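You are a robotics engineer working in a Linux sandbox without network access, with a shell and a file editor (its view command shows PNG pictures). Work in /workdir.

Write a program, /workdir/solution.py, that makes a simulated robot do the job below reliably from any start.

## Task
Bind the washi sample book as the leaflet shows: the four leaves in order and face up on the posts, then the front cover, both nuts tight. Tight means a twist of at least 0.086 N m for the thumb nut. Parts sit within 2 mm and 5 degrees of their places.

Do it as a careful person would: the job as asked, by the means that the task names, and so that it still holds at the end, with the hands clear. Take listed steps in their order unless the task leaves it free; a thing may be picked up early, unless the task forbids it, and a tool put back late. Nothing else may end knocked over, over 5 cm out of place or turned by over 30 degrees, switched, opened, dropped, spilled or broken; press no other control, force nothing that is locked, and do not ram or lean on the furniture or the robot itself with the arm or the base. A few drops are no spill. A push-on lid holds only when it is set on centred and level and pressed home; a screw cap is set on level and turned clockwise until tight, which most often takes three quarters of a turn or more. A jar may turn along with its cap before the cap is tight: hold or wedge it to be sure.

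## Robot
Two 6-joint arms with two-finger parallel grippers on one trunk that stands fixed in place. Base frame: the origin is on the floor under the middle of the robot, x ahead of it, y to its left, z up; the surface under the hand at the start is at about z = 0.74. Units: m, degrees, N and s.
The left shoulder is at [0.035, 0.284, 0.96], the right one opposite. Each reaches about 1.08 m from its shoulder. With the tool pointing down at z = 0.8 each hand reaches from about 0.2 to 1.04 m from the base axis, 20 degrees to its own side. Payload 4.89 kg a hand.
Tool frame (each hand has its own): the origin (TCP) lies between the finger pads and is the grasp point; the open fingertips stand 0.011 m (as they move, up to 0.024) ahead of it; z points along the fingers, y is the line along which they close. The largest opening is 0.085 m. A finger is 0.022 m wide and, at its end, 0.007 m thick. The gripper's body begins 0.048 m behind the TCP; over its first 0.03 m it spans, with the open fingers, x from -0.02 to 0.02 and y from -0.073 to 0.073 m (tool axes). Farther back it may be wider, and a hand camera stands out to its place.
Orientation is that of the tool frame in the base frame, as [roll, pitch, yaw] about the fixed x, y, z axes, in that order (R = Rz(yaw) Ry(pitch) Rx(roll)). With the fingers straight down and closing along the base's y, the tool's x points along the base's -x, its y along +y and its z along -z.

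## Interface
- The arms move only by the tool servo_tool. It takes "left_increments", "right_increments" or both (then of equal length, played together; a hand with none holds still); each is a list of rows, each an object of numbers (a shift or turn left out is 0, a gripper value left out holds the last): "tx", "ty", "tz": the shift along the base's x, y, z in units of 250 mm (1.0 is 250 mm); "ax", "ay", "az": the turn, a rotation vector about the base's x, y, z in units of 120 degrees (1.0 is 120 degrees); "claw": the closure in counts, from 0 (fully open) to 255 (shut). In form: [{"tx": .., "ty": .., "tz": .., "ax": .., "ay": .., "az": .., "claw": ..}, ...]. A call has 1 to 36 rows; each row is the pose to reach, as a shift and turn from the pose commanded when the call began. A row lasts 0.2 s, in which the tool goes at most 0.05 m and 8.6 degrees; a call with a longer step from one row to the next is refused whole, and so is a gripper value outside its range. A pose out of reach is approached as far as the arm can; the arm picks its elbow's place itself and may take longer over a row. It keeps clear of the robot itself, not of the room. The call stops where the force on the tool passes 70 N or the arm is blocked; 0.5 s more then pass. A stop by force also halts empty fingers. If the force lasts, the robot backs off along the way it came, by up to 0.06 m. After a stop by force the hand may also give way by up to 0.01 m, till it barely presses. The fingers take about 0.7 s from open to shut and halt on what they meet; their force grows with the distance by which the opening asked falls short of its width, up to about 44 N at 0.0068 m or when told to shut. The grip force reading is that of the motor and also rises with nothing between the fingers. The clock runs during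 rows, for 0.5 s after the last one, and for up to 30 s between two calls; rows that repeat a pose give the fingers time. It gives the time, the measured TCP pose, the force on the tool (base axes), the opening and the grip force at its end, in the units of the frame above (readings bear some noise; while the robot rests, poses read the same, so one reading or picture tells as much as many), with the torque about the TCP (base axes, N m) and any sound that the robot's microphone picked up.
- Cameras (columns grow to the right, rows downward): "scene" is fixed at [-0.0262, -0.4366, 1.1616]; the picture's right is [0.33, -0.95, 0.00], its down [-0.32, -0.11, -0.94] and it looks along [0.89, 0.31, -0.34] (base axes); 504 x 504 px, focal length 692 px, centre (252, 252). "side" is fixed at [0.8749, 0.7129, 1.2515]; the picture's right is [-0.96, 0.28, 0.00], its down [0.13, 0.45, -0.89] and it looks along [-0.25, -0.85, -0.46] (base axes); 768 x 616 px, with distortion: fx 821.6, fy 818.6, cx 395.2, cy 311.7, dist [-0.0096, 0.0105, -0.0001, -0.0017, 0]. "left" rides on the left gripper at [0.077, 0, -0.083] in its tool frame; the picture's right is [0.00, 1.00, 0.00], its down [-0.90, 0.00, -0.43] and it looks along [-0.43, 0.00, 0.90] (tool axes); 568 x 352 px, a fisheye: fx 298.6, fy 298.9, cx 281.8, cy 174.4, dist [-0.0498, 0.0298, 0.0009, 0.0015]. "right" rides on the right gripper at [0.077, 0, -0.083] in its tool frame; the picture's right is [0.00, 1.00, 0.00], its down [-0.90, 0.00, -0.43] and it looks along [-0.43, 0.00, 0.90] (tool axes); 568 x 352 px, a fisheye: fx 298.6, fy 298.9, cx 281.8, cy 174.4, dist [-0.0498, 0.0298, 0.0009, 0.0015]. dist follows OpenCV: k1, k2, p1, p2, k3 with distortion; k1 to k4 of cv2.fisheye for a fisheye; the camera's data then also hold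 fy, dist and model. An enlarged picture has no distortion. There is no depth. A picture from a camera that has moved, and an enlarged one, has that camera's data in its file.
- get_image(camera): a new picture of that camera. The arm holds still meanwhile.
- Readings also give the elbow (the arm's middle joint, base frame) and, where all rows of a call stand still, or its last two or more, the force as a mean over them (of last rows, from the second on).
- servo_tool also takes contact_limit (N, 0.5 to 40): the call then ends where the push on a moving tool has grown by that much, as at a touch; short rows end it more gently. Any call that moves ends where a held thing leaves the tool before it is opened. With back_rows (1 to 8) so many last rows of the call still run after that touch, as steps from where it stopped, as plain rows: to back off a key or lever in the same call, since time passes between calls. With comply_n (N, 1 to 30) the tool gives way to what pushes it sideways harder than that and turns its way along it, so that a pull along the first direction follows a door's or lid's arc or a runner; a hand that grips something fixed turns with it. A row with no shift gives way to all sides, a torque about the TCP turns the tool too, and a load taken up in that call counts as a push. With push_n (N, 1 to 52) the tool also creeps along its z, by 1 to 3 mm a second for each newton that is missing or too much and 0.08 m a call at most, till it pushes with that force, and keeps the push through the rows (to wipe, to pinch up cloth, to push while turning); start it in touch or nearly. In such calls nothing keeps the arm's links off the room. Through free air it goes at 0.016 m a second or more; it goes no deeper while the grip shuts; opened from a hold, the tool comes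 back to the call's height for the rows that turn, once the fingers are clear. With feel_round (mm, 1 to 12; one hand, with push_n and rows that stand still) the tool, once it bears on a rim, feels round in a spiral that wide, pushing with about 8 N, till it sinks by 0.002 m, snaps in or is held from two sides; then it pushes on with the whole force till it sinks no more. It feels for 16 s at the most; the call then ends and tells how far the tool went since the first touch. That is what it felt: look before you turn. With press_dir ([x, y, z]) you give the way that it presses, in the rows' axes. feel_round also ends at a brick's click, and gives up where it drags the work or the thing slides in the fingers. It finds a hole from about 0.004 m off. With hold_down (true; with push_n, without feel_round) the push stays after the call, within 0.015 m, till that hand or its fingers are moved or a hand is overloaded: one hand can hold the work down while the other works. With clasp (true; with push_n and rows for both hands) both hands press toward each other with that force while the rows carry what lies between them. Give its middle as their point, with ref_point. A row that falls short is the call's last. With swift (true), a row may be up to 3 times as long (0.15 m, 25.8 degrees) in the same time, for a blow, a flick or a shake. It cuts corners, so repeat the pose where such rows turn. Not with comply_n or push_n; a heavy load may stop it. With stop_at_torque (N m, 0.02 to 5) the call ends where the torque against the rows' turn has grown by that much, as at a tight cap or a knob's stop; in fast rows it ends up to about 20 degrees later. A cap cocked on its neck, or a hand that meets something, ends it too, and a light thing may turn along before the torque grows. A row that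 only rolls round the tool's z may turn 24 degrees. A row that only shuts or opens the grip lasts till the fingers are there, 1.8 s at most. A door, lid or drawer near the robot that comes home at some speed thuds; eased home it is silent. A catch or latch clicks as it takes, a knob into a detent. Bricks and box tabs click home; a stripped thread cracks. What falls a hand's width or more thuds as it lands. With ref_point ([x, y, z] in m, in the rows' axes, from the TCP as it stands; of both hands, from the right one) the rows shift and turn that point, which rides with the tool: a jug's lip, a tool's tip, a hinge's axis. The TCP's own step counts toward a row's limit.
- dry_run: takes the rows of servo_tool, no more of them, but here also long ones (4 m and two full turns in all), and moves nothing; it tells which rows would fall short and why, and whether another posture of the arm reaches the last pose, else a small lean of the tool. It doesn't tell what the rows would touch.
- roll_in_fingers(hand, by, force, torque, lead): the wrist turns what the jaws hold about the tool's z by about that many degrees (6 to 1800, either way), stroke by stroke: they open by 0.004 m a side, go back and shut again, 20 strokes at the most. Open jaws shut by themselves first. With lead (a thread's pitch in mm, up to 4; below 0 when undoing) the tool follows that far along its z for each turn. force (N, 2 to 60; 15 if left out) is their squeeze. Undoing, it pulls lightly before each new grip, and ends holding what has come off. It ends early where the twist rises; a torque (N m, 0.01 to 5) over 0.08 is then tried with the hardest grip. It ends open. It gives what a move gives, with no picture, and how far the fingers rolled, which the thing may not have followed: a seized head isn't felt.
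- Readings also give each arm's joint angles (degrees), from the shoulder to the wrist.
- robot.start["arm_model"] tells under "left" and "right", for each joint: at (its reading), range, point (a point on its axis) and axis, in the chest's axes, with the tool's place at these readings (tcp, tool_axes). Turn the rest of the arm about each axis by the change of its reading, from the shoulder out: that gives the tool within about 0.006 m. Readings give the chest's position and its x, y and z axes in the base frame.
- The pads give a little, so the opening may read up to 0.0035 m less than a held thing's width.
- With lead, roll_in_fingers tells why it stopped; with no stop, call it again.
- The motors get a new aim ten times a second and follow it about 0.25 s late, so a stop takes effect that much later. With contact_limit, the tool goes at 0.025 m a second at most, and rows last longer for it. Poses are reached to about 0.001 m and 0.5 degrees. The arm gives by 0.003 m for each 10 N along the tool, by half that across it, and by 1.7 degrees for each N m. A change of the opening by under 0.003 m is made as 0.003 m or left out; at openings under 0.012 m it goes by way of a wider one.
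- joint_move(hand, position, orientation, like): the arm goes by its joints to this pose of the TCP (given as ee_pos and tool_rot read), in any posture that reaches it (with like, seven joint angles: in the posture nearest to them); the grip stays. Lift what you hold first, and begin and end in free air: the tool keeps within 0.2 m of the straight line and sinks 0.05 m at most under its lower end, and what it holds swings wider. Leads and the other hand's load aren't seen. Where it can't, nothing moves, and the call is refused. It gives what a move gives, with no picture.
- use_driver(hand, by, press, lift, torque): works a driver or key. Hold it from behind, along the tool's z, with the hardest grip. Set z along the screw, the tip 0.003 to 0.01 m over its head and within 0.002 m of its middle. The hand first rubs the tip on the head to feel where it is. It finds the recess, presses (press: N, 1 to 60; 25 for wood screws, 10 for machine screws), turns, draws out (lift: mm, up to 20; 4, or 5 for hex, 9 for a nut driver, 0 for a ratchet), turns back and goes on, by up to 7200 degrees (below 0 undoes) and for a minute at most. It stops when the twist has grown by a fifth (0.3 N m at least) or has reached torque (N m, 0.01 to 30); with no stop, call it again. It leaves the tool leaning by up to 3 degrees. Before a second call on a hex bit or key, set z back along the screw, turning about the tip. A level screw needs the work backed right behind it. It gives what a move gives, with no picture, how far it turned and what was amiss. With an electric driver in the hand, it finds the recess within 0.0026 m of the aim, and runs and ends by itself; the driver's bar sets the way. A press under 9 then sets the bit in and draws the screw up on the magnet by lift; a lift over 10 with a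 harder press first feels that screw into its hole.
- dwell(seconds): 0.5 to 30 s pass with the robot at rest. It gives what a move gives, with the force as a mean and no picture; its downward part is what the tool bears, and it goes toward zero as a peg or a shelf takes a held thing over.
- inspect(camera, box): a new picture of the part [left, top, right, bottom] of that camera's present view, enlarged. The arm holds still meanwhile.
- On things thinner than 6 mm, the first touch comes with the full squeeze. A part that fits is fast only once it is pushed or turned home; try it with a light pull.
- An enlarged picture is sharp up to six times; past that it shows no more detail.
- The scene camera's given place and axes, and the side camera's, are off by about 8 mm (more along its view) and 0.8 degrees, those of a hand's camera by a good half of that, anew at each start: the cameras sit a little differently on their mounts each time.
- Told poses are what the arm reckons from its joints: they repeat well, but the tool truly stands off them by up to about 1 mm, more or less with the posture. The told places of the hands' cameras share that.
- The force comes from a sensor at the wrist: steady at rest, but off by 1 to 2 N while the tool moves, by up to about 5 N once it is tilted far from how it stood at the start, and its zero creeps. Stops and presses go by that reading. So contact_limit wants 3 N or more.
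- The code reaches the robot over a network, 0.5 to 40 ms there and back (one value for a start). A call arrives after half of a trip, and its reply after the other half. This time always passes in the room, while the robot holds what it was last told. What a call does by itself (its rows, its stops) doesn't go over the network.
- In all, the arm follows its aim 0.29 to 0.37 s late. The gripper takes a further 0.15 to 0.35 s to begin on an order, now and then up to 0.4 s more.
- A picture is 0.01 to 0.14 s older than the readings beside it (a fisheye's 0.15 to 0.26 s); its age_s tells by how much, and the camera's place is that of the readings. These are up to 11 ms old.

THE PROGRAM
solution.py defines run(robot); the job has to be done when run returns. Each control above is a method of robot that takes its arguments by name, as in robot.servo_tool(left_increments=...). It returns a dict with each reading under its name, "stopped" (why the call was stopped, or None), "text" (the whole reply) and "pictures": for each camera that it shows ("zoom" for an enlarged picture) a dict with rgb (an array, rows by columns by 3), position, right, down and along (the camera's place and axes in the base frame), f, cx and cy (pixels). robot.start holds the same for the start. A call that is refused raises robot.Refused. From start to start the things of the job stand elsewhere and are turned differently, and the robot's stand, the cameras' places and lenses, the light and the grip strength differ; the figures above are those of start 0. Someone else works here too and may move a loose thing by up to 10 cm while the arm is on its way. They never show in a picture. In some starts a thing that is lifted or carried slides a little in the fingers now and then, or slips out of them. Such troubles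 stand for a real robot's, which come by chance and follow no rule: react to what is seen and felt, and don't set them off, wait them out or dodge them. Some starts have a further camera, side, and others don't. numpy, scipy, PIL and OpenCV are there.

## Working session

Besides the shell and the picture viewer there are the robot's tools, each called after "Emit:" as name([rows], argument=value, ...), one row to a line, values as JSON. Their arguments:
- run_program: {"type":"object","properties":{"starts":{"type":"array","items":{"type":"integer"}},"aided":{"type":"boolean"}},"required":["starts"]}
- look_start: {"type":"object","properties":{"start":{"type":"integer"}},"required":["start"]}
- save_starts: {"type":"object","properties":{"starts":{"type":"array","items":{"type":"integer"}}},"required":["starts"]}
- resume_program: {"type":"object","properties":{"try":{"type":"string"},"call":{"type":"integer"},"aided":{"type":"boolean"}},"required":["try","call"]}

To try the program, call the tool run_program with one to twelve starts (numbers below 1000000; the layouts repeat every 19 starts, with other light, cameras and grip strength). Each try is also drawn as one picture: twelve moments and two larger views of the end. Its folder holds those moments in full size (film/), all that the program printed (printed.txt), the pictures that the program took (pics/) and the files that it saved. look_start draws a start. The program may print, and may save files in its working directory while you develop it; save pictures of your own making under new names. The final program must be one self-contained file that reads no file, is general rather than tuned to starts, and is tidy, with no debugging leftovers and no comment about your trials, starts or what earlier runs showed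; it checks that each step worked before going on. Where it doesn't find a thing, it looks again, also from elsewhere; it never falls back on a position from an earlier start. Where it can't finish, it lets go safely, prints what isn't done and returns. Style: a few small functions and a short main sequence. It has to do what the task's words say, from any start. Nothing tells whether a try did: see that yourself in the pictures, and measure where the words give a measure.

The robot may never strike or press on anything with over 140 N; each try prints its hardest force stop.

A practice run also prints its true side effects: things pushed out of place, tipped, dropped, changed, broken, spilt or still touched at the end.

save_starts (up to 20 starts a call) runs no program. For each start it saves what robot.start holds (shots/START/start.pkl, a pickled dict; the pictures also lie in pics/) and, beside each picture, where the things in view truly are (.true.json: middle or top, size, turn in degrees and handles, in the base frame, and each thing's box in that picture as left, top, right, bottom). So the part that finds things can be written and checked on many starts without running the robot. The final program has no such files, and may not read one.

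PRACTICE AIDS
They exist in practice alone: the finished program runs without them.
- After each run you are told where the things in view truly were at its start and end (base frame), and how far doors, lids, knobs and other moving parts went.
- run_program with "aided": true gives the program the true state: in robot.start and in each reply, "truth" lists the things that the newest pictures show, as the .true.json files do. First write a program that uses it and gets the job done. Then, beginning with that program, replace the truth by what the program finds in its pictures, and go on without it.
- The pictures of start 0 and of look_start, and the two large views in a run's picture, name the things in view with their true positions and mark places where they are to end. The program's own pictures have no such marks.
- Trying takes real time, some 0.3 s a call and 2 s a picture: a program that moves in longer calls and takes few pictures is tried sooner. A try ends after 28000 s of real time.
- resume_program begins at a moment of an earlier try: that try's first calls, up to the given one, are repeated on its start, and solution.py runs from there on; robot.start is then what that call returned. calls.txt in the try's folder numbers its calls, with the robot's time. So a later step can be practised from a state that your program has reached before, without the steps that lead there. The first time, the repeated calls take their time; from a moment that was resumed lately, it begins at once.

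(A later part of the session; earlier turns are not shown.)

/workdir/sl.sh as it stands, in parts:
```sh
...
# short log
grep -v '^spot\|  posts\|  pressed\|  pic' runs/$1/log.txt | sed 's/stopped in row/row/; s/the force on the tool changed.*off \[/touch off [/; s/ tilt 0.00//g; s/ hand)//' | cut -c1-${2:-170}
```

Emit:
run_program(starts=[29,33,38,40,41,42,43,44,45,46,47,48])

```text
start 29: the program ran to its end; ended at 933 s after 476 calls; force stops 0; side effects: none; picture: runs/032_start29/film.png
truly, at the start (base frame, m): back cover middle [0.678, 0.005, 0.758], turned 7.0 degrees; blue sample leaf middle [0.819, 0.149, 0.763], turned -133.0 degrees; green sample leaf middle [0.578, -0.217, 0.763], turned -138.0 degrees; yellow sample leaf middle [0.884, 0.086, 0.763], turned -137.0 degrees; pink sample leaf middle [0.755, 0.212, 0.763], turned -132.0 degrees; front cover middle [0.517, -0.157, 0.763], turned -133.0 degrees; thumb nut middle [0.484, -0.061, 0.753], turned -135.0 degrees; thumb nut middle [0.439, -0.108, 0.753], turned -135.0 degrees; short leaf rest middle [0.549, -0.188, 0.755], turned -135.0 degrees; sample book leaflet middle [0.761, -0.279, 0.873], turned -136.0 degrees; long leaf rest middle [0.822, 0.146, 0.755], turned -135.0 degrees; black work mat middle [0.643, 0.021, 0.744], turned -135.0 degrees
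truly, at the end (base frame, m): back cover middle [0.683, 0.008, 0.758], turned 7.0 degrees; blue sample leaf middle [0.683, 0.008, 0.752], turned 7.0 degrees; green sample leaf middle [0.683, 0.008, 0.754], turned 7.0 degrees; yellow sample leaf middle [0.682, 0.008, 0.756], turned 7.0 degrees; pink sample leaf middle [0.683, 0.007, 0.758], turned 7.0 degrees; front cover middle [0.682, 0.012, 0.76], turned 7.0 degrees; thumb nut middle [0.636, 0.023, 0.767], turned 119.0 degrees; thumb nut middle [0.725, 0.033, 0.767], turned -177.0 degrees; short leaf rest middle [0.55, -0.188, 0.755], turned -135.0 degrees; sample book leaflet middle [0.761, -0.279, 0.873], turned -136.0 degrees
The book is bound and both nuts are tight.

start 33: the program ran to its end; ended at 716 s after 292 calls; force stops 0; side effects: none; picture: runs/032_start33/film.png
truly, at the start (base frame, m): back cover middle [0.723, 0.067, 0.758], turned -8.0 degrees; blue sample leaf middle [0.885, 0.197, 0.763], turned -133.0 degrees; green sample leaf middle [0.641, -0.167, 0.763], turned -138.0 degrees; yellow sample leaf middle [0.948, 0.134, 0.763], turned -137.0 degrees; pink sample leaf middle [0.821, 0.261, 0.763], turned -132.0 degrees; front cover middle [0.58, -0.106, 0.763], turned -133.0 degrees; thumb nut middle [0.564, -0.008, 0.753], turned 49.0 degrees; thumb nut middle [0.522, -0.035, 0.753], turned -150.0 degrees; short leaf rest middle [0.612, -0.138, 0.755], turned -135.0 degrees; black work mat middle [0.707, 0.071, 0.744], turned -135.0 degrees; long leaf rest middle [0.887, 0.194, 0.755], turned -135.0 degrees; sample book leaflet middle [0.952, -0.148, 0.873], turned -123.0 degrees
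truly, at the end (base frame, m): back cover middle [0.722, 0.064, 0.758], turned -8.0 degrees; blue sample leaf middle [0.722, 0.064, 0.752], turned -8.0 degrees; green sample leaf middle [0.722, 0.064, 0.754], turned -8.0 degrees; yellow sample leaf middle [0.816, 0.273, 0.763], turned -135.0 degrees; pink sample leaf middle [0.799, 0.279, 0.765], turned -132.0 degrees; front cover middle [0.58, -0.106, 0.763], turned -133.0 degrees; thumb nut middle [0.564, -0.008, 0.753], turned 49.0 degrees; thumb nut middle [0.522, -0.035, 0.753], turned -150.0 degrees; short leaf rest middle [0.612, -0.138, 0.755], turned -135.0 degrees
Stopped: the pink leaf could not be put on the posts. Not done: the pink leaf on the posts, the front cover on the posts, the first nut, the second nut.

start 38: the program ran to its end; ended at 941 s after 449 calls; force stops 0; side effects: none; picture: runs/032_start38/film.png
truly, at the start (base frame, m): back cover middle [0.761, -0.013, 0.758], turned 112.0 degrees; blue sample leaf middle [0.883, 0.059, 0.763], turned -134.0 degrees; green sample leaf middle [0.633, -0.3, 0.763], turned -139.0 degrees; yellow sample leaf middle [0.946, -0.005, 0.763], turned -138.0 degrees; pink sample leaf middle [0.821, 0.124, 0.763], turned -133.0 degrees; front cover middle [0.573, -0.239, 0.763], turned -134.0 degrees; thumb nut middle [0.543, -0.143, 0.753], turned -136.0 degrees; thumb nut middle [0.496, -0.188, 0.753], turned -136.0 degrees; short leaf rest middle [0.604, -0.271, 0.755], turned -136.0 degrees; black work mat middle [0.704, -0.064, 0.744], turned -136.0 degrees; sample book leaflet middle [0.846, -0.359, 0.873], turned -131.0 degrees
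truly, at the end (base frame, m): back cover middle [0.768, -0.013, 0.758], turned 118.0 degrees; blue sample leaf middle [0.767, -0.014, 0.752], turned 118.0 degrees; green sample leaf middle [0.768, -0.014, 0.754], turned 117.0 degrees; yellow sample leaf middle [0.768, -0.014, 0.756], turned 118.0 degrees; pink sample leaf middle [0.768, -0.014, 0.758], turned 118.0 degrees; front cover middle [0.764, -0.016, 0.76], turned 118.0 degrees; thumb nut middle [0.771, -0.062, 0.767], turned 107.0 degrees; thumb nut middle [0.729, 0.018, 0.767], turned 114.0 degrees; short leaf rest middle [0.605, -0.271, 0.755], turned -136.0 degrees
The book is bound and both nuts are tight.

start 40: the program ran to its end; ended at 840 s after 405 calls; force stops 0; side effects: none; picture: runs/032_start40/film.png
truly, at the start (base frame, m): back cover middle [0.646, 0.006, 0.758], turned -7.0 degrees; blue sample leaf middle [0.814, 0.126, 0.763], turned -133.0 degrees; green sample leaf middle [0.57, -0.238, 0.763], turned -138.0 degrees; yellow sample leaf middle [0.878, 0.063, 0.763], turned -137.0 degrees; pink sample leaf middle [0.75, 0.19, 0.763], turned -132.0 degrees; front cover middle [0.509, -0.177, 0.763], turned -133.0 degrees; thumb nut middle [0.478, -0.065, 0.753], turned 26.0 degrees; thumb nut middle [0.448, -0.105, 0.753], turned 162.0 degrees; short leaf rest middle [0.541, -0.209, 0.755], turned -135.0 degrees; long leaf rest middle [0.817, 0.124, 0.755], turned -135.0 degrees; sample book leaflet middle [0.841, -0.241, 0.873], turned -138.0 degrees; black work mat middle [0.636, 0.0, 0.744], turned -135.0 degrees
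truly, at the end (base frame, m): back cover middle [0.651, 0.007, 0.758], turned -4.0 degrees; blue sample leaf middle [0.651, 0.007, 0.752], turned -4.0 degrees; green sample leaf middle [0.652, 0.006, 0.754], turned -4.0 degrees; yellow sample leaf middle [0.652, 0.007, 0.756], turned -3.0 degrees; pink sample leaf middle [0.65, 0.007, 0.758], turned -4.0 degrees; front cover middle [0.651, 0.01, 0.76], turned -4.0 degrees; thumb nut middle [0.608, 0.03, 0.767], turned -32.0 degrees; thumb nut middle [0.698, 0.024, 0.767], turned 103.0 degrees; short leaf rest middle [0.541, -0.209, 0.755], turned -135.0 degrees
The book is bound and both nuts are tight.

start 41: the program ran to its end; ended at 689 s after 346 calls; force stops 0; side effects: none; picture: runs/032_start41/film.png
truly, at the start (base frame, m): back cover middle [0.763, -0.043, 0.758], turned 167.0 degrees; blue sample leaf middle [0.884, 0.056, 0.763], turned -133.0 degrees; green sample leaf middle [0.641, -0.308, 0.763], turned -138.0 degrees; yellow sample leaf middle [0.948, -0.008, 0.763], turned -137.0 degrees; pink sample leaf middle [0.821, 0.119, 0.763], turned -132.0 degrees; front cover middle [0.58, -0.247, 0.763], turned -133.0 degrees; thumb nut middle [0.526, -0.17, 0.753], turned -83.0 degrees; thumb nut middle [0.499, -0.221, 0.753], turned 133.0 degrees; short leaf rest middle [0.612, -0.279, 0.755], turned -135.0 degrees; black work mat middle [0.707, -0.071, 0.744], turned -135.0 degrees
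truly, at the end (base frame, m): back cover middle [0.773, -0.036, 0.758], turned 171.0 degrees; blue sample leaf middle [0.774, -0.035, 0.752], turned 171.0 degrees; green sample leaf middle [0.774, -0.035, 0.754], turned 171.0 degrees; yellow sample leaf middle [0.773, -0.035, 0.756], turned 171.0 degrees; pink sample leaf middle [0.773, -0.035, 0.758], turned 171.0 degrees; front cover middle [0.773, -0.039, 0.76], turned 171.0 degrees; thumb nut middle [0.815, -0.063, 0.767], turned 164.0 degrees; thumb nut middle [0.726, -0.048, 0.767], turned 25.0 degrees; short leaf rest middle [0.612, -0.279, 0.755], turned -135.0 degrees
The book is bound and both nuts are tight.

start 42: the program ran to its end; ended at 706 s after 350 calls; force stops 0; side effects: none; picture: runs/032_start42/film.png
truly, at the start (base frame, m): back cover middle [0.738, 0.021, 0.758], turned -4.0 degrees; blue sample leaf middle [0.889, 0.151, 0.763], turned -133.0 degrees; green sample leaf middle [0.646, -0.214, 0.763], turned -138.0 degrees; yellow sample leaf middle [0.953, 0.088, 0.763], turned -137.0 degrees; pink sample leaf middle [0.825, 0.214, 0.763], turned -132.0 degrees; front cover middle [0.585, -0.153, 0.763], turned -133.0 degrees; thumb nut middle [0.559, -0.032, 0.753], turned 105.0 degrees; thumb nut middle [0.507, -0.104, 0.753], turned -135.0 degrees; short leaf rest middle [0.617, -0.185, 0.755], turned -135.0 degrees; sample book leaflet middle [0.948, -0.227, 0.873], turned -138.0 degrees; black work mat middle [0.712, 0.024, 0.744], turned -135.0 degrees; long leaf rest middle [0.892, 0.148, 0.755], turned -135.0 degrees
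truly, at the end (base frame, m): back cover middle [0.746, 0.019, 0.758], turned -5.0 degrees; blue sample leaf middle [0.746, 0.018, 0.752], turned -5.0 degrees; green sample leaf middle [0.746, 0.019, 0.754], turned -5.0 degrees; yellow sample leaf middle [0.745, 0.018, 0.756], turned -5.0 degrees; pink sample leaf middle [0.745, 0.018, 0.758], turned -5.0 degrees; front cover middle [0.745, 0.022, 0.76], turned -5.0 degrees; thumb nut middle [0.703, 0.042, 0.767], turned -139.0 degrees; thumb nut middle [0.793, 0.035, 0.767], turned -12.0 degrees; short leaf rest middle [0.617, -0.185, 0.755], turned -135.0 degrees
The book is bound and both nuts are tight.

start 43: the program ran to its end; ended at 711 s after 352 calls; force stops 0; side effects: none; picture: runs/032_start43/film.png
truly, at the start (base frame, m): back cover middle [0.683, 0.024, 0.758], turned -135.0 degrees; blue sample leaf middle [0.849, 0.162, 0.763], turned -133.0 degrees; green sample leaf middle [0.605, -0.202, 0.763], turned -138.0 degrees; yellow sample leaf middle [0.913, 0.098, 0.763], turned -137.0 degrees; pink sample leaf middle [0.785, 0.225, 0.763], turned -132.0 degrees; front cover middle [0.544, -0.142, 0.763], turned -133.0 degrees; thumb nut middle [0.513, -0.02, 0.753], turned 43.0 degrees; thumb nut middle [0.467, -0.092, 0.753], turned -135.0 degrees; sample book leaflet middle [0.85, -0.244, 0.873], turned -136.0 degrees; short leaf rest middle [0.576, -0.173, 0.755], turned -135.0 degrees; black work mat middle [0.672, 0.035, 0.744], turned -135.0 degrees; long leaf rest middle [0.852, 0.159, 0.755], turned -135.0 degrees
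truly, at the end (base frame, m): back cover middle [0.691, 0.021, 0.758], turned -137.0 degrees; blue sample leaf middle [0.692, 0.021, 0.752], turned -137.0 degrees; green sample leaf middle [0.692, 0.022, 0.754], turned -137.0 degrees; yellow sample leaf middle [0.692, 0.021, 0.756], turned -137.0 degrees; pink sample leaf middle [0.691, 0.022, 0.758], turned -137.0 degrees; front cover middle [0.694, 0.019, 0.76], turned -137.0 degrees; thumb nut middle [0.737, 0.038, 0.767], turned 29.0 degrees; thumb nut middle [0.671, -0.024, 0.767], turned -37.0 degrees; short leaf rest middle [0.577, -0.173, 0.755], turned -135.0 degrees
The book is bound and both nuts are tight.

start 44: the program ran to its end; ended at 732 s after 367 calls; force stops 0; side effects: none; picture: runs/032_start44/film.png
truly, at the start (base frame, m): back cover middle [0.661, -0.075, 0.758], turned -154.0 degrees; blue sample leaf middle [0.814, 0.056, 0.763], turned -133.0 degrees; green sample leaf middle [0.57, -0.308, 0.763], turned -138.0 degrees; yellow sample leaf middle [0.878, -0.008, 0.763], turned -137.0 degrees; pink sample leaf middle [0.75, 0.119, 0.763], turned -132.0 degrees; front cover middle [0.509, -0.248, 0.763], turned -133.0 degrees; thumb nut middle [0.46, -0.154, 0.753], turned -83.0 degrees; thumb nut middle [0.431, -0.198, 0.753], turned -135.0 degrees; sample book leaflet middle [0.836, -0.287, 0.873], turned -135.0 degrees; short leaf rest middle [0.541, -0.279, 0.755], turned -135.0 degrees; black work mat middle [0.636, -0.071, 0.744], turned -135.0 degrees; long leaf rest middle [0.817, 0.053, 0.755], turned -135.0 degrees
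truly, at the end (base frame, m): back cover middle [0.671, -0.071, 0.758], turned -153.0 degrees; blue sample leaf middle [0.671, -0.07, 0.752], turned -153.0 degrees; green sample leaf middle [0.671, -0.07, 0.754], turned -153.0 degrees; yellow sample leaf middle [0.671, -0.071, 0.756], turned -153.0 degrees; pink sample leaf middle [0.671, -0.07, 0.758], turned -152.0 degrees; front cover middle [0.673, -0.073, 0.76], turned -153.0 degrees; thumb nut middle [0.64, -0.109, 0.767], turned -165.0 degrees; thumb nut middle [0.72, -0.068, 0.767], turned 153.0 degrees; short leaf rest middle [0.542, -0.279, 0.755], turned -135.0 degrees
The book is bound and both nuts are tight.

start 45: the program ran to its end; ended at 671 s after 337 calls; force stops 0; side effects: none; picture: runs/032_start45/film.png
truly, at the start (base frame, m): back cover middle [0.711, 0.125, 0.758], turned 145.0 degrees; blue sample leaf middle [0.849, 0.232, 0.763], turned -133.0 degrees; green sample leaf middle [0.605, -0.132, 0.763], turned -138.0 degrees; yellow sample leaf middle [0.913, 0.169, 0.763], turned -137.0 degrees; pink sample leaf middle [0.786, 0.296, 0.763], turned -132.0 degrees; front cover middle [0.544, -0.071, 0.763], turned -133.0 degrees; thumb nut middle [0.513, 0.025, 0.753], turned -135.0 degrees; thumb nut middle [0.45, -0.028, 0.753], turned 45.0 degrees; short leaf rest middle [0.576, -0.103, 0.755], turned -135.0 degrees; sample book leaflet middle [0.829, -0.174, 0.873], turned -139.0 degrees; black work mat middle [0.672, 0.106, 0.744], turned -135.0 degrees; long leaf rest middle [0.852, 0.23, 0.755], turned -135.0 degrees
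truly, at the end (base frame, m): back cover middle [0.715, 0.122, 0.758], turned 147.0 degrees; blue sample leaf middle [0.715, 0.121, 0.752], turned 146.0 degrees; green sample leaf middle [0.716, 0.121, 0.754], turned 146.0 degrees; yellow sample leaf middle [0.716, 0.121, 0.756], turned 147.0 degrees; pink sample leaf middle [0.716, 0.121, 0.758], turned 146.0 degrees; front cover middle [0.714, 0.118, 0.76], turned 146.0 degrees; thumb nut middle [0.667, 0.13, 0.767], turned -54.0 degrees; thumb nut middle [0.742, 0.08, 0.767], turned 132.0 degrees; short leaf rest middle [0.577, -0.103, 0.755], turned -135.0 degrees
The book is bound and both nuts are tight.

start 46: the program ran to its end; ended at 771 s after 396 calls; force stops 0; side effects: none; picture: runs/032_start46/film.png
truly, at the start (base frame, m): back cover middle [0.672, 0.024, 0.758], turned -134.0 degrees; blue sample leaf middle [0.836, 0.165, 0.763], turned -132.0 degrees; green sample leaf middle [0.598, -0.203, 0.763], turned -137.0 degrees; yellow sample leaf middle [0.9, 0.102, 0.763], turned -136.0 degrees; pink sample leaf middle [0.771, 0.227, 0.763], turned -131.0 degrees; front cover middle [0.536, -0.144, 0.763], turned -132.0 degrees; thumb nut middle [0.484, -0.041, 0.753], turned 134.0 degrees; thumb nut middle [0.461, -0.076, 0.753], turned 98.0 degrees; short leaf rest middle [0.569, -0.175, 0.755], turned -134.0 degrees; sample book leaflet middle [0.894, -0.165, 0.873], turned -133.0 degrees; black work mat middle [0.66, 0.035, 0.744], turned -134.0 degrees; long leaf rest middle [0.839, 0.162, 0.755], turned -134.0 degrees
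truly, at the end (base frame, m): back cover middle [0.675, 0.027, 0.758], turned -134.0 degrees; blue sample leaf middle [0.676, 0.027, 0.752], turned -134.0 degrees; green sample leaf middle [0.675, 0.027, 0.754], turned -134.0 degrees; yellow sample leaf middle [0.676, 0.027, 0.756], turned -134.0 degrees; pink sample leaf middle [0.676, 0.027, 0.758], turned -135.0 degrees; front cover middle [0.678, 0.025, 0.76], turned -135.0 degrees; thumb nut middle [0.721, 0.045, 0.767], turned 119.0 degrees; thumb nut middle [0.658, -0.019, 0.767], turned -160.0 degrees; short leaf rest middle [0.569, -0.175, 0.755], turned -134.0 degrees
The book is bound and both nuts are tight.

start 47: the program ran to its end; ended at 711 s after 346 calls; force stops 0; side effects: none; picture: runs/032_start47/film.png
truly, at the start (base frame, m): back cover middle [0.639, -0.011, 0.758], turned -134.0 degrees; blue sample leaf middle [0.803, 0.129, 0.763], turned -132.0 degrees; green sample leaf middle [0.565, -0.239, 0.763], turned -137.0 degrees; yellow sample leaf middle [0.868, 0.067, 0.763], turned -136.0 degrees; pink sample leaf middle [0.738, 0.192, 0.763], turned -131.0 degrees; front cover middle [0.503, -0.179, 0.763], turned -132.0 degrees; thumb nut middle [0.47, -0.084, 0.753], turned -134.0 degrees; thumb nut middle [0.425, -0.131, 0.753], turned -134.0 degrees; short leaf rest middle [0.536, -0.211, 0.755], turned -134.0 degrees; black work mat middle [0.628, 0.0, 0.744], turned -134.0 degrees; long leaf rest middle [0.806, 0.127, 0.755], turned -134.0 degrees; sample book leaflet middle [0.9, -0.188, 0.873], turned -129.0 degrees
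truly, at the end (base frame, m): back cover middle [0.65, -0.005, 0.758], turned -134.0 degrees; blue sample leaf middle [0.651, -0.005, 0.752], turned -134.0 degrees; green sample leaf middle [0.65, -0.005, 0.754], turned -134.0 degrees; yellow sample leaf middle [0.651, -0.004, 0.756], turned -134.0 degrees; pink sample leaf middle [0.65, -0.005, 0.758], turned -134.0 degrees; front cover middle [0.654, -0.008, 0.76], turned -133.0 degrees; thumb nut middle [0.696, 0.013, 0.767], turned 160.0 degrees; thumb nut middle [0.634, -0.052, 0.767], turned 151.0 degrees; short leaf rest middle [0.533, -0.223, 0.755], turned -126.0 degrees
The book is bound and both nuts are tight.

start 48: the program ran to its end; ended at 741 s after 366 calls; force stops 0; side effects: none; picture: runs/032_start48/film.png
truly, at the start (base frame, m): back cover middle [0.678, 0.005, 0.758], turned 7.0 degrees; blue sample leaf middle [0.819, 0.149, 0.763], turned -133.0 degrees; green sample leaf middle [0.578, -0.217, 0.763], turned -138.0 degrees; yellow sample leaf middle [0.884, 0.086, 0.763], turned -137.0 degrees; pink sample leaf middle [0.755, 0.212, 0.763], turned -132.0 degrees; front cover middle [0.517, -0.157, 0.763], turned -133.0 degrees; thumb nut middle [0.484, -0.061, 0.753], turned -135.0 degrees; thumb nut middle [0.439, -0.108, 0.753], turned -135.0 degrees; short leaf rest middle [0.549, -0.188, 0.755], turned -135.0 degrees; sample book leaflet middle [0.761, -0.279, 0.873], turned -136.0 degrees; long leaf rest middle [0.822, 0.146, 0.755], turned -135.0 degrees; black work mat middle [0.643, 0.021, 0.744], turned -135.0 degrees
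truly, at the end (base frame, m): back cover middle [0.685, 0.005, 0.758], turned 6.0 degrees; blue sample leaf middle [0.685, 0.005, 0.752], turned 6.0 degrees; green sample leaf middle [0.685, 0.005, 0.754], turned 6.0 degrees; yellow sample leaf middle [0.686, 0.005, 0.756], turned 6.0 degrees; pink sample leaf middle [0.685, 0.005, 0.758], turned 5.0 degrees; front cover middle [0.685, 0.009, 0.76], turned 6.0 degrees; thumb nut middle [0.728, 0.029, 0.767], turned 170.0 degrees; thumb nut middle [0.638, 0.02, 0.767], turned 110.0 degrees; short leaf rest middle [0.549, -0.188, 0.755], turned -135.0 degrees; sample book leaflet middle [0.761, -0.279, 0.873], turned -136.0 degrees
The book is bound and both nuts are tight.
```

```bash
cd /workdir && ./st.sh $(cd runs; ls -d 032_*)
```

```text
== 032_start29
call(0.13) calr(0.12) SLIP@78.2 R | blue r180/18@13 SLIP@119.6 R | blue r180/18@0 SLIP@147.4 R | blue r180/18@-13 R SLIP@187.1 | blue l180/0@0 slide(-0,-1,6deg) low6.6 low11.7 low9.5 low8.4 SLIP@340.6 R | front r180/18@0 low9.7 | nut h(0.2,-0.2,16.8,0) sunk1.59 ....... 38T 13T 18T seat0.36 R | nut h(-0.2,0.2,17.6,0) sunk2.10 . 14T ... 43T . 248T 45F 45F 45F 45F 45F 45F 45F 17T 8T seat0.67 R
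== 032_start33
call(0.34) calr(0.21) SLIP@79.9 R | blue l180/18@13 low17.3 slide(-0,2,2deg) low12.6 low10.8 SLIP@203.3 R | pink l180/18@0 R MISS PUSH[0.25.0.]-0.2 R | pink l180/18@0 R SLIP@362.6 MISS PUSH[0.-30.0.]0.4 R | pink l180/18@0 R SLIP@467.1 MISS PUSH[0.25.0.]0.5 R | pink l180/18@0 R SLIP@558.8 MISS PUSH[0.-30.0.]0.4 R | pink l180/18@0 SLIP@607.1 R | pink l180/0@13 R SLIP@686.8 MISS PUSH[0.25.0.]0.1 R
== 032_start38
call(0.15) calr(0.16) low14.1 low13.5 low13.1 SLIP@180.1 R | pink l180/0@26 R SLIP@262.2 R | pink l180/0@52 SLIP@305.4 R | pink l180/0@39 slide(0,-0,2deg) low0.7 R low1.4 low8.5 low7.8 | nut h(0.4,-0.1,17.6,0) sunk2.22 ....... 54T 45F 14T 13T seat0.18 R | nut h(0.8,-0.2,17.3,0) sunk2.14 ....... 63T 7T 8T seat0.30 R
== 032_start40
call(0.21) calr(0.14) SLIP@77.2 R | blue l180/18@-52 R SLIP@154.8 R | blue l180/18@13 SHORT@192.1 low13.4 low12.4 low10.0 low8.3 low7.2 | nut h(-0.3,-0.1,17.7,0) sunk1.77 ....... 35T 29T 1T seat0.51 R | nut SLIP@597.6 R | nut h(0.2,-0.1,17.4,0) sunk1.22 ....... 36T 13T 3T seat1.02 R
== 032_start41
call(0.19) calr(0.12) low14.6 low13.2 low13.4 low8.1 low8.8 | nut h(0.8,-0.1,17.9,0) sunk1.78 ....... 31T 22T 1T seat0.29 R | nut h(0.3,-0.1,17.4,0) sunk1.96 ....... 31T 14T 12T seat0.56 R
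== 032_start42
call(0.23) calr(0.14) low13.8 low11.7 low11.5 low8.1 low7.0 | nut h(-0.5,0.0,17.3,0) sunk1.93 ....... 30T 19T 18T seat0.50 R | nut h(-0.2,0.0,16.8,0) sunk2.04 ....... 67T 14T 13T seat0.42 R
== 032_start43
call(0.1) calr(0.23) low14.0 low1.0 low1.1 low12.4 low9.8 low8.9 low7.6 | nut h(0.8,-0.2,18.1,0) sunk1.86 ....... 48T 11T 5T seat0.72 R | nut h(0.8,0.0,17.7,0) sunk1.32 ....... 28T 16T 4T seat0.40 R
== 032_start44
call(0.22) calr(0.2) low0.6 SLIP@88.0 R | blue r0/18@0 low16.4 low12.7 low10.3 low9.0 low7.6 | nut h(-0.4,-0.2,17.7,0) sunk1.93 ....... 46T 35T 8T seat0.38 R | nut h(0.5,-0.2,17.3,0) sunk1.77 ....... 34T 19T 23T seat0.29 R
== 032_start45
call(0.13) calr(0.1) low13.5 low11.0 low9.4 low8.3 low7.4 | nut h(1.0,0.0,17.6,0) sunk1.63 ....... 24T 26T 1T seat0.01 R | nut h(0.6,0.0,17.7,0) sunk2.09 ....... 50T 31T 2T seat-0.25 R
== 032_start46
call(0.09) calr(0.19) SLIP@73.9 R | blue l0/0@0 SLIP@104.5 R | blue l0/0@0 low0.0 low12.7 SLIP@176.1 R | green l0/18@-13 low14.8 low10.4 low8.2 low7.7 | nut h(0.2,0.0,16.8,0) sunk1.41 ....... 36T 25T 36T seat0.73 R | nut h(-0.1,-0.2,17.9,0) sunk2.30 ....... 38T 22T 26T seat-0.06 R
== 032_start47
call(0.16) calr(0.2) low12.5 low12.1 low10.3 low7.9 low7.6 | nut h(1.5,-0.2,17.2,0) sunk1.85 ....... 47T 35T 7T seat0.61 R | nut h(0.4,-0.1,17.7,0) sunk1.82 ....... 54T 43T 12T seat0.49 R
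== 032_start48
call(0.1) calr(0.18) SLIP@80.2 R | blue r180/18@0 low15.7 low11.1 low10.2 low8.1 low8.0 | nut h(-0.5,-0.1,20.1,0) sunk1.73 ....... 33T 26T 31T seat0.73 R | nut h(0.6,-0.0,16.6,0) sunk1.97 ....... 58T 15T 11T seat0.76 R
```

```bash
cd /workdir && sed -n '/preplan yellow/,$p' runs/032_start33/log.txt | sed 's/the force on the tool changed.*off \[/touch off [/; s/ tilt 0.00//g' | cut -c1-210 | head -110
```

```text
preplan yellow leaf left 180 12 13 1.43 [0 0 0 0 0]
  pic 18 find_sheet left 153.5 land [-0.14 -0.41 -0.02]
  measure yellow leaf (950.9 129.9 763.8 yaw -136.95 tilt 0.34) [1.   0.97 1.   1.   1.   0.25] like 0.89 True
on stack? (217.6 88.9 7.3 yaw -129.27)
preplan yellow leaf left 180 12 13 1.42 [0 0 0 0 0]
gripped sheet 0.0 F [0.0, -0.5, 0.6] T [0.06, 0.02, 0.01] gap 0.0500 grip 17.3
  pic 19 thread_sheet left 166.8 land [-0.03 -0.62 -0.28]
  measure yellow leaf (725.9 -8.8 784.0 yaw -7.18 tilt 0.22) [0.86 0.83 1.   1.   0.58 1.  ] like 0.89 True
  measure green leaf (723.0 71.1 754.7 yaw -7.25) [0.91 0.83 0.71 1.   0.58 0.67] like 0.87 True
  post [0.55 0.15 0.  ] margin 2.10
  post [ 0.35 -0.5   0.  ] margin 2.09
  book (723.4 70.9 750.7 yaw -7.69) -> (723.4 71.0 750.7 yaw -7.68)
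held (13.8 -0.0 21.3 yaw -179.86 tilt 12.00) -> (13.6 0.0 21.4 yaw 179.96 tilt 11.77)
   aim [ 0.08  0.55 -0.14] yaw -0.49
   aim [ 0.08  0.55 -0.14] yaw -0.49
   aim [-0.32 -0.35 -0.24] yaw -0.49
lowered 10.8 F [0.2, 0.1, 0.1] T [0.0, 0.01, 0.01] gap 0.0500 grip 17.6
  pic 20 see_bound left 180.4 land [-0.66 -0.75  0.64]
  measure yellow leaf (722.9 71.2 756.8 yaw -7.22) [1.   0.94 1.   1.   0.58 0.5 ] like 0.92 True
on stack? (-0.5 0.1 0.3 yaw 0.46)
spot pink leaf [('(832.0 249.1 758.5 yaw -145.00)', 0.71), ('(953.3 130.8 758.5 yaw -135.00)', 0.68), ('(580.0 -106.8 758.5 yaw 45.00)', 0.64), ('(718.2 68.9 758.5 yaw -5.00)', 0.54)]
preplan pink leaf left 180 0 0 0.92 [0 0 0 0 0 0]
  pic 21 find_sheet left 187.3 land [-0.34 -0.16  0.1 ]
  measure pink leaf (823.8 257.3 763.8 yaw -131.91 tilt 0.23) [1.  1.  1.  1.  1.  0.5] like 0.91 True
on stack? (74.7 198.1 5.3 yaw -124.23)
preplan pink leaf left 180 0 0 0.89 [0 0 0 0 0 0]
gripped sheet 0.0 F [0.1, -0.3, 0.3] T [0.06, 0.02, 0.02] gap 0.0500 grip 17.6
  pic 22 thread_sheet left 200.8 land [-0.44 -0.25  0.1 ]
  measure pink leaf (733.8 -9.2 784.7 yaw -7.20 tilt 0.39) [0.86 0.83 1.   1.   0.58 0.92] like 0.79 True
  measure yellow leaf (723.0 71.4 756.9 yaw -7.26) [0.94 0.83 0.79 1.   0.75 0.75] like 0.91 True
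  post [ 0.45 -0.3   0.  ] margin 2.15
  post [ 0.1  -0.85  0.  ] margin 1.91
  book (723.4 71.0 750.7 yaw -7.68) -> (723.1 70.8 750.9 yaw -7.64)
held (0.8 -0.3 16.9 yaw -179.79) -> (0.8 -0.0 16.8 yaw 179.90 tilt 0.35)
   STOP left 203.3 stopped in row 8 (left hand): the held thing left the tool; the commanded pose is now the measured one off [-0.55  0.13  0.46] F [0.1, 0.2, 0.0] T [-0.02, 0.03, 0.01] gap 0.0467 grip 0.0
RECOVER
  pic 23 check_book left 208.1 land [ 0.28  0.31 -0.2 ]
  measure yellow leaf (722.9 70.7 763.0 yaw -7.10) [1.   0.   0.08 0.12 0.08 0.08] like 0.66 False
  pic 24 survey right 216.3 land [ 0.1  0.4 -0.5]
mat (703.0 67.2 747.7 yaw 45.00)
spot yellow leaf [('(582.1 -104.7 758.7 yaw -135.00)', 0.59), ('(719.7 76.2 758.7 yaw 10.00)', 0.49)]
spot pink leaf [('(720.2 77.7 758.7 yaw 5.00)', 0.64), ('(582.1 -104.7 758.7 yaw 45.00)', 0.64)]
preplan pink leaf left 180 0 0 0.86 [0 0 0 0 0 0]
  pic 25 find_sheet left 225.2 land [-0.28  0.09 -0.  ]
  measure pink leaf (723.6 68.6 762.8 yaw -6.72 tilt 6.18) [0.52 0.97 0.12 0.5  0.17 0.08] like 0.90 True
  measure pink leaf (723.6 68.5 761.3 yaw -6.96 tilt 5.44) [0.78 1.   0.12 0.75 0.17 0.  ] like 0.88 True
  measure pink leaf (723.5 68.4 761.4 yaw -6.95 tilt 6.22) [0.78 1.   0.12 0.83 0.17 0.  ] like 0.88 True
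  measure pink leaf (723.6 69.7 764.6 yaw -7.27 tilt 11.73) [0.78 0.62 0.04 0.46 0.08 0.  ] like 0.86 True
  measure pink leaf (724.5 67.5 751.9 yaw -6.18 tilt 17.34) [0.   0.94 0.04 0.5  0.   0.  ] like 0.75 True
  measure pink leaf (724.9 66.8 746.4 yaw -6.71 tilt 14.87) [0.   1.   0.08 0.29 0.   0.  ] like 0.68 True
  measure pink leaf (723.0 67.6 765.3 yaw -6.82 tilt 15.53) [0.78 1.   1.   1.   0.83 0.92] like 0.90 True
on stack? (0.3 -3.2 6.8 yaw 0.82 tilt 15.53)
plan pink leaf left 180 18 0 2.67 [0.27 0.25 0.25 0.58 0.94 0.95]
gripped sheet 1.3 F [0.1, 1.0, 2.6] T [-0.03, 0.06, 0.0] gap 0.0500 grip 20.6
RECOVER
   STOP left 245.0 stopped in row 12 (left hand): touch off [ 0.39 -0.02 14.26] F [-0.1, 0.2, 0.8] T [-0.02, -0.06, -0.02] gap 0.0500 grip 19.8
  pic 26 check_book left 255.5 land [ 0.08  0.21 -0.  ]
  measure yellow leaf (722.0 68.0 754.8 yaw -7.91) [1.   0.53 1.   1.   0.75 0.75] like 0.53 False
  pic 27 survey left 261.4 land [-0.1  0.3 -0.3]
mat (703.0 67.2 747.5 yaw 45.00)
spot yellow leaf [('(824.7 258.8 758.5 yaw -130.00)', 0.63), ('(721.2 68.6 758.5 yaw -5.00)', 0.58)]
spot pink leaf [('(824.7 258.8 758.5 yaw -130.00)', 0.82), ('(590.0 -296.2 758.5 yaw 140.00)', 0.51)]
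preplan pink leaf left 180 0 0 0.88 [0 0 0 0 0 0]
  pic 28 find_sheet left 267.3 land [ 0.12  0.38 -0.4 ]
  measure pink leaf (823.5 258.3 765.8 yaw -131.79 tilt 0.22) [1.   1.   1.   0.42 1.   1.  ] like 0.85 True
on stack? (74.5 199.2 7.3 yaw -124.15)
preplan pink leaf left 180 0 0 0.89 [0 0 0 0 0 0]
gripped sheet -2.8 F [0.1, 0.5, 1.1] T [0.0, 0.04, 0.0] gap 0.0472 grip 0.7
PUSH [ 0. 25.  0.] -0.2
RECOVER
  pic 29 check_book left 291.6 land [ 0.28  0.01 -0.5 ]
  measure yellow leaf (722.0 67.8 754.7 yaw -7.96) [1.   0.55 1.   1.   0.75 0.75] like 0.53 False
  pic 30 survey right 300.7 land [-0.1  1.6  0.2]
mat (703.0 67.2 747.7 yaw 45.00)
spot yellow leaf [('(581.8 -105.3 758.7 yaw -130.00)', 0.59), ('(817.6 279.3 758.7 yaw -135.00)', 0.53)]
spot pink leaf [('(809.8 283.1 758.7 yaw -130.00)', 0.7), ('(582.1 -104.7 758.7 yaw 45.00)', 0.64)]
preplan pink leaf left 180 0 0 0.89 [0 0 0 0 0 0]
  pic 31 find_sheet left 311.4 land [ 0.52  0.13 -0.5 ]
  measure pink leaf (799.3 275.2 766.0 yaw -131.83 tilt 0.23) [1. 1. 1. 1. 1. 1.] like 0.77 True
on stack? (48.3 212.8 7.5 yaw -124.19)
plan pink leaf left 180 18 0 3.29 [0.38 0.38 0.41 0.45 0.41 0.38]
gripped sheet 0.0 F [0.2, -1.9, 5.8] T [-0.17, -0.11, -0.03] gap 0.0500 grip 17.7
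  pic 32 thread_sheet left 325.0 land [ 0.21  0.29 -0.16]
  measure pink leaf (741.1 -8.8 784.0 yaw -6.63 tilt 0.43) [0.91 0.88 1.   1.   0.58 0.92] like 0.84 True
  measure yellow leaf (722.0 67.6 754.9 yaw -8.04) [0.94 0.31 0.58 1.   0.75 0.75] like 0.51 False
RECOVER
   STOP left 334.6 stopped in row 15 (left hand): touch off [-0.24  0.26  2.71] F [-0.4, -0.3, 1.2] T [-0.02, -0.03, -0.01] gap 0.0500 grip 17.9
  pic 33 check_book left 344.8 land [-0.12  0.41  0.1 ]
  measure yellow leaf (722.0 67.8 754.8 yaw -7.95) [1.   0.55 1.   1.   0.75 0.67] like 0.53 False
  pic 34 survey left 349.9 land [0.3 0.  0.1]
mat (703.0 67.2 747.5 yaw 45.00)
spot yellow leaf [('(578.0 -109.9 758.5 yaw -130.00)', 0.59), ('(721.0 65.6 758.5 yaw -5.00)', 0.57), ('(805.9 278.5 758.5 yaw 50.00)', 0.55)]
spot pink leaf [('(577.9 -108.9 758.5 yaw 45.00)', 0.65), ('(828.9 259.2 758.5 yaw -130.00)', 0.63), ('(808.2 276.5 758.5 yaw 50.00)', 0.51)]
preplan pink leaf left 180 0 0 0.88 [0 0 0 0 0 0]
  pic 35 find_sheet left 356.4 land [0.09 0.11 0.1 ]
  measure pink leaf (824.7 257.0 765.9 yaw -130.79 tilt 0.22) [1.   0.95 1.   1.   0.83 0.67] like 0.63 True
on stack? (75.9 198.0 7.4 yaw -123.14)
preplan pink leaf left 180 0 0 0.88 [0 0 0 0 0 0]
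   STOP left 362.6 stopped in row 4 (left hand): the held thing left the tool; the commanded pose is now the measured one off [ 0.69 -0.09  3.15] F [0.8, -0.1, 1.7] T [0.02, 0.04, -0.01] gap 0.0467 grip 0.6
gripped sheet -3.3 F [0.8, -0.1, 1.7] T [0.02, 0.04, -0.01] gap 0.0467 grip 0.6
PUSH [  0. -30.   0.] 0.4
RECOVER
  pic 36 check_book left 380.5 land [ 0.68  0.11 -0.4 ]
  measure yellow leaf (722.2 67.8 754.9 yaw -7.97) [1.   0.53 1.   1.   0.75 0.67] like 0.53 False
  pic 37 survey right 389.3 land [0.5 1.4 0.1]
mat (703.0 67.2 747.7 yaw 45.00)
spot yellow leaf [('(579.9 -107.6 758.7 yaw -130.00)', 0.59), ('(718.0 65.9 758.7 yaw -5.00)', 0.58)]
spot pink leaf [('(580.0 -106.8 758.7 yaw 45.00)', 0.65), ('(856.1 240.3 758.7 yaw -130.00)', 0.57)]
  pic 38 survey left 398.3 land [ 0.6  0.1 -0.1]
mat (703.0 67.2 747.5 yaw 45.00)
```

```bash
cd /workdir && ls && cat build.sh && wc -l src/*.py && cat src/a_base.py src/a_debug.py src/b_parts.py
```

```text
__pycache__
build.sh
cat.py
dev.py
dump.py
e1.py
e2.py
e3.py
e4.py
e5.py
e6.py
ed.py
fl.py
g0.py
g1.py
kin.py
lay.py
mont.py
pics
pv.py
runs
shots
sl.sh
slippy.py
solution.py
src
src_017
src_026
src_030
st.sh
start0
t1.py
t10.py
t11.py
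t12.py
t13.py
t2.py
t3.py
t4.py
t5.py
t6.py
t7.py
t8.py
t9.py
v
x1.py
x2.py
xlib.py
xr.py
#!/bin/bash
cd /workdir; cat src/a_base.py src/a_debug.py src/b_parts.py src/b_view.py src/c_vision.py src/d_hand.py src/e_desk.py src/f_sheets.py $(ls src/g_*.py 2>/dev/null) ${1:-src/h_main.py} > solution.py; python3 -m py_compile solution.py && wc -l solution.py
   67 src/a_base.py
   12 src/a_debug.py
   90 src/b_parts.py
   37 src/b_view.py
  216 src/c_vision.py
  193 src/d_hand.py
  184 src/e_desk.py
  148 src/f_sheets.py
  210 src/g_nuts.py
   19 src/h_main.py
 1176 total
"""Binds the washi sample book: four leaves and the front cover onto the posts, then both thumb nuts tight.

All things are found and measured with the hands' cameras. Poses are 4 x 4 matrices in the base frame.
"""
import itertools

import cv2
import numpy as np
from scipy.spatial.transform import Rotation

MM = 0.001


def frame(at=(0, 0, 0), yaw=0.0, pitch=0.0, roll=0.0):
    pose = np.eye(4)
    pose[:3, :3] = Rotation.from_euler("xyz", [roll, pitch, yaw], degrees=True).as_matrix()
    pose[:3, 3] = at
    return pose


def screw(six):
    """The pose made of a shift (m) and a rotation vector (rad)."""
    pose = np.eye(4)
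    pose[:3, :3] = Rotation.from_rotvec(six[3:6]).as_matrix()
    pose[:3, 3] = six[:3]
    return pose


def inverse(pose):
    return np.linalg.inv(pose)


def apply(pose, points):
    return np.asarray(points, float) @ pose[:3, :3].T + pose[:3, 3]


def lifted(pose, height):
    return frame((0, 0, height)) @ pose


def heading(pose):
    return np.degrees(np.arctan2(pose[1, 0], pose[0, 0]))


def tilt(pose):
    return np.degrees(np.arccos(np.clip(abs(pose[2, 2]), 0, 1)))


def distance(pose, other):
    """How far apart two poses are, seen from above."""
    return np.linalg.norm(pose[:2, 3] - other[:2, 3])


def levelled(pose):
    return frame(pose[:3, 3], heading(pose))


def unit(vectors):
    return vectors / np.maximum(np.linalg.norm(vectors, axis=-1, keepdims=True), 1e-12)


def wrapped(degrees):
    return (degrees + 180) % 360 - 180


def grid(xs, ys):
    return np.array([(x, y, 0) for x in xs for y in ys]) * MM
import pickle, sys  #D
np.set_printoptions(precision=2, suppress=True, linewidth=200)  #D
COUNT = [0]  #D
def log(*a):  #D
    with open("log.txt", "a") as f: print(*a, file=f)  #D
def keep(hand, picture):  #D
    COUNT[0] += 1  #D
    name = sys._getframe(2).f_code.co_name  #D
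    pickle.dump(dict(picture, mount=hand.mount, tool=hand.pose, side=hand.side, gap=hand.gap, mat=hand.mat, held=hand.held), open("p%03d_%s.pkl" % (COUNT[0], name), "wb"))  #D
    log("  pic", COUNT[0], name, hand.side, hand.reply["time"], "land", (hand.pose - hand.aim)[:3, 3] / MM)  #D
def fmt(p): return "None" if p is None else "(%.1f %.1f %.1f yaw %.2f tilt %.2f)" % (*(p[:3, 3] / MM), heading(p), tilt(p))  #D
def sense(h): return "F %s T %s gap %.4f grip %s" % (h.reply[h.side + "_contact_force"], h.reply[h.side + "_torque"], h.gap, h.reply[h.side + "_grip_force"])  #D


# ---------------------------------------------------------------- the parts
# A part's frame lies in the middle of its top face. On a sheet, x runs along it and y to its spine.

HOLES = np.array([[-45, 16, 0], [45, 16, 0]]) * MM
POST_HEIGHT = 18 * MM
MAT_COLOUR, MAT_SIZE = (50, 52, 56), np.array([680, 360]) * MM


def edge(start, end):
    """Points along a straight edge (mm) that has the part on its left, with their outward normals."""
    start, end = np.array(start, float), np.array(end, float)
    length = np.linalg.norm(end - start)
    way = (end - start) / length
    return [[*(start + s * way), way[1], -way[0]] for s in np.arange(2, length - 1.9, 2)]


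def rim(centre, radius, count, outward=1):
    ways = [(np.cos(a), np.sin(a)) for a in np.linspace(0, 2 * np.pi, count, endpoint=False)]
    return [[centre[0] + radius * c, centre[1] + radius * s, outward * c, outward * s] for c, s in ways]


class Part:
    """Outline and colours of a part's top face; all arguments are in mm."""

    def __init__(self, name, thickness, width, sides, plain, paint, extent):
        self.name, self.thickness, self.width = name, thickness * MM, width * MM
        outline = np.array([point for side in sides for point in side])
        self.side = np.concatenate([[k] * len(side) for k, side in enumerate(sides)])
        self.points = np.c_[outline[:, :2] * MM, np.zeros(len(outline))]
        self.normals = np.c_[outline[:, 2:], np.zeros(len(outline))]
        self.plain = np.c_[np.array(plain) * MM, np.zeros(len(plain))]
        self.paint, self.extent = paint, np.array(extent) * MM
        self.round = len(sides) < 4

    def drawing(self, step):
        """How the part looks on the mat from above, at one pixel a step."""
        counts = 2 * np.round(self.extent / step).astype(int) + 1
        x, y = np.meshgrid(*[(np.arange(4 * n) - 2 * n + 0.5) * step / 4 / MM for n in counts])
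        fine = np.full((*x.shape, 3), MAT_COLOUR, np.float32)
        for shape, colour in self.paint:
            if len(shape) == 1:
                fine[np.hypot(x, y) < shape[0]] = colour
            else:
                fine[(x > shape[0]) & (x < shape[1]) & (y > shape[2]) & (y < shape[3])] = colour
        return cv2.resize(fine, tuple(counts.tolist()), interpolation=cv2.INTER_AREA)


def sheet(name, thickness, colour, patches=(), tab=None, fore=-25, holes=True):
    paint = [((-70, 70, fore, 25), colour), *patches]
    fore_edge = edge((-70, fore), (70, fore))
    if tab is not None:
        paint.append(((tab - 15, tab + 15, fore - 8, fore), colour))
        fore_edge = [point for point in fore_edge if abs(point[0] - tab) > 18]
        fore_edge += edge((tab - 14, fore - 8), (tab + 14, fore - 8))
    sides = [edge((70, 25), (-70, 25)), fore_edge, edge((70, fore), (70, 25)), edge((-70, 25), (-70, fore))]
    sides += [rim(hole / MM, 3.25, 12, -1) for hole in HOLES if holes]
    plain = [(x, y) for x in (-62, -34, -20, -7, 7, 20, 34, 62) for y in (11, 16, 21)]
    part = Part(name, thickness, 25 - fore, sides, plain, paint, (80, 42))
    part.tab = tab
    return part


def leaf(name, tab, colour, swatches):
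    patches = [((25.8 * k - 10, 25.8 * k + 10, -21.5, 5.5), c) for k, c in enumerate(swatches, -2)]
    return sheet(name + " leaf", 2, colour, patches, tab)


def nut_face(name, extent):
    return Part(name, 11, 18, [rim((0, 0), 9, 48), rim((0, 0), 2.8, 32, -1)], [p[:2] for p in rim((0, 0), 5.8, 12)],
                [((9,), (220, 175, 80)), ((2.8,), (25, 20, 10))], (extent, extent))


BROWN = (178, 143, 91)
BACK = sheet("back cover", 3, BROWN, fore=-33, holes=False)
BLUE = leaf("blue", 51.4, (118, 174, 225),
            [(87, 141, 207), (167, 204, 233), (80, 101, 158), (198, 221, 234), (144, 146, 203)])
GREEN = leaf("green", 17.1, (124, 195, 119),
             [(79, 141, 93), (170, 209, 120), (216, 211, 92), (95, 130, 105), (213, 119, 69)])
YELLOW = leaf("yellow", -17.1, (230, 205, 95),
              [(230, 118, 85), (236, 185, 113), (218, 92, 89), (235, 215, 135), (228, 107, 69)])
PINK = leaf("pink", -51.4, (230, 146, 177),
            [(227, 115, 153), (234, 176, 197), (215, 91, 135), (234, 198, 210), (209, 88, 133)])
FRONT = sheet("front cover", 3, BROWN, [((-55, 55, -22, 4), (222, 219, 206)), ((-54, -37, -17, -1), (187, 91, 114)),
                                        ((39, 51, -15, -3), (202, 166, 54))])
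LEAFLET_ORDER = [BLUE, GREEN, YELLOW, PINK, FRONT]
NUT = nut_face("thumb nut", 14)
BORE = nut_face("thumb nut's middle", 6)
KNURL = 8 * MM  # the height of a nut without the collar under it
```

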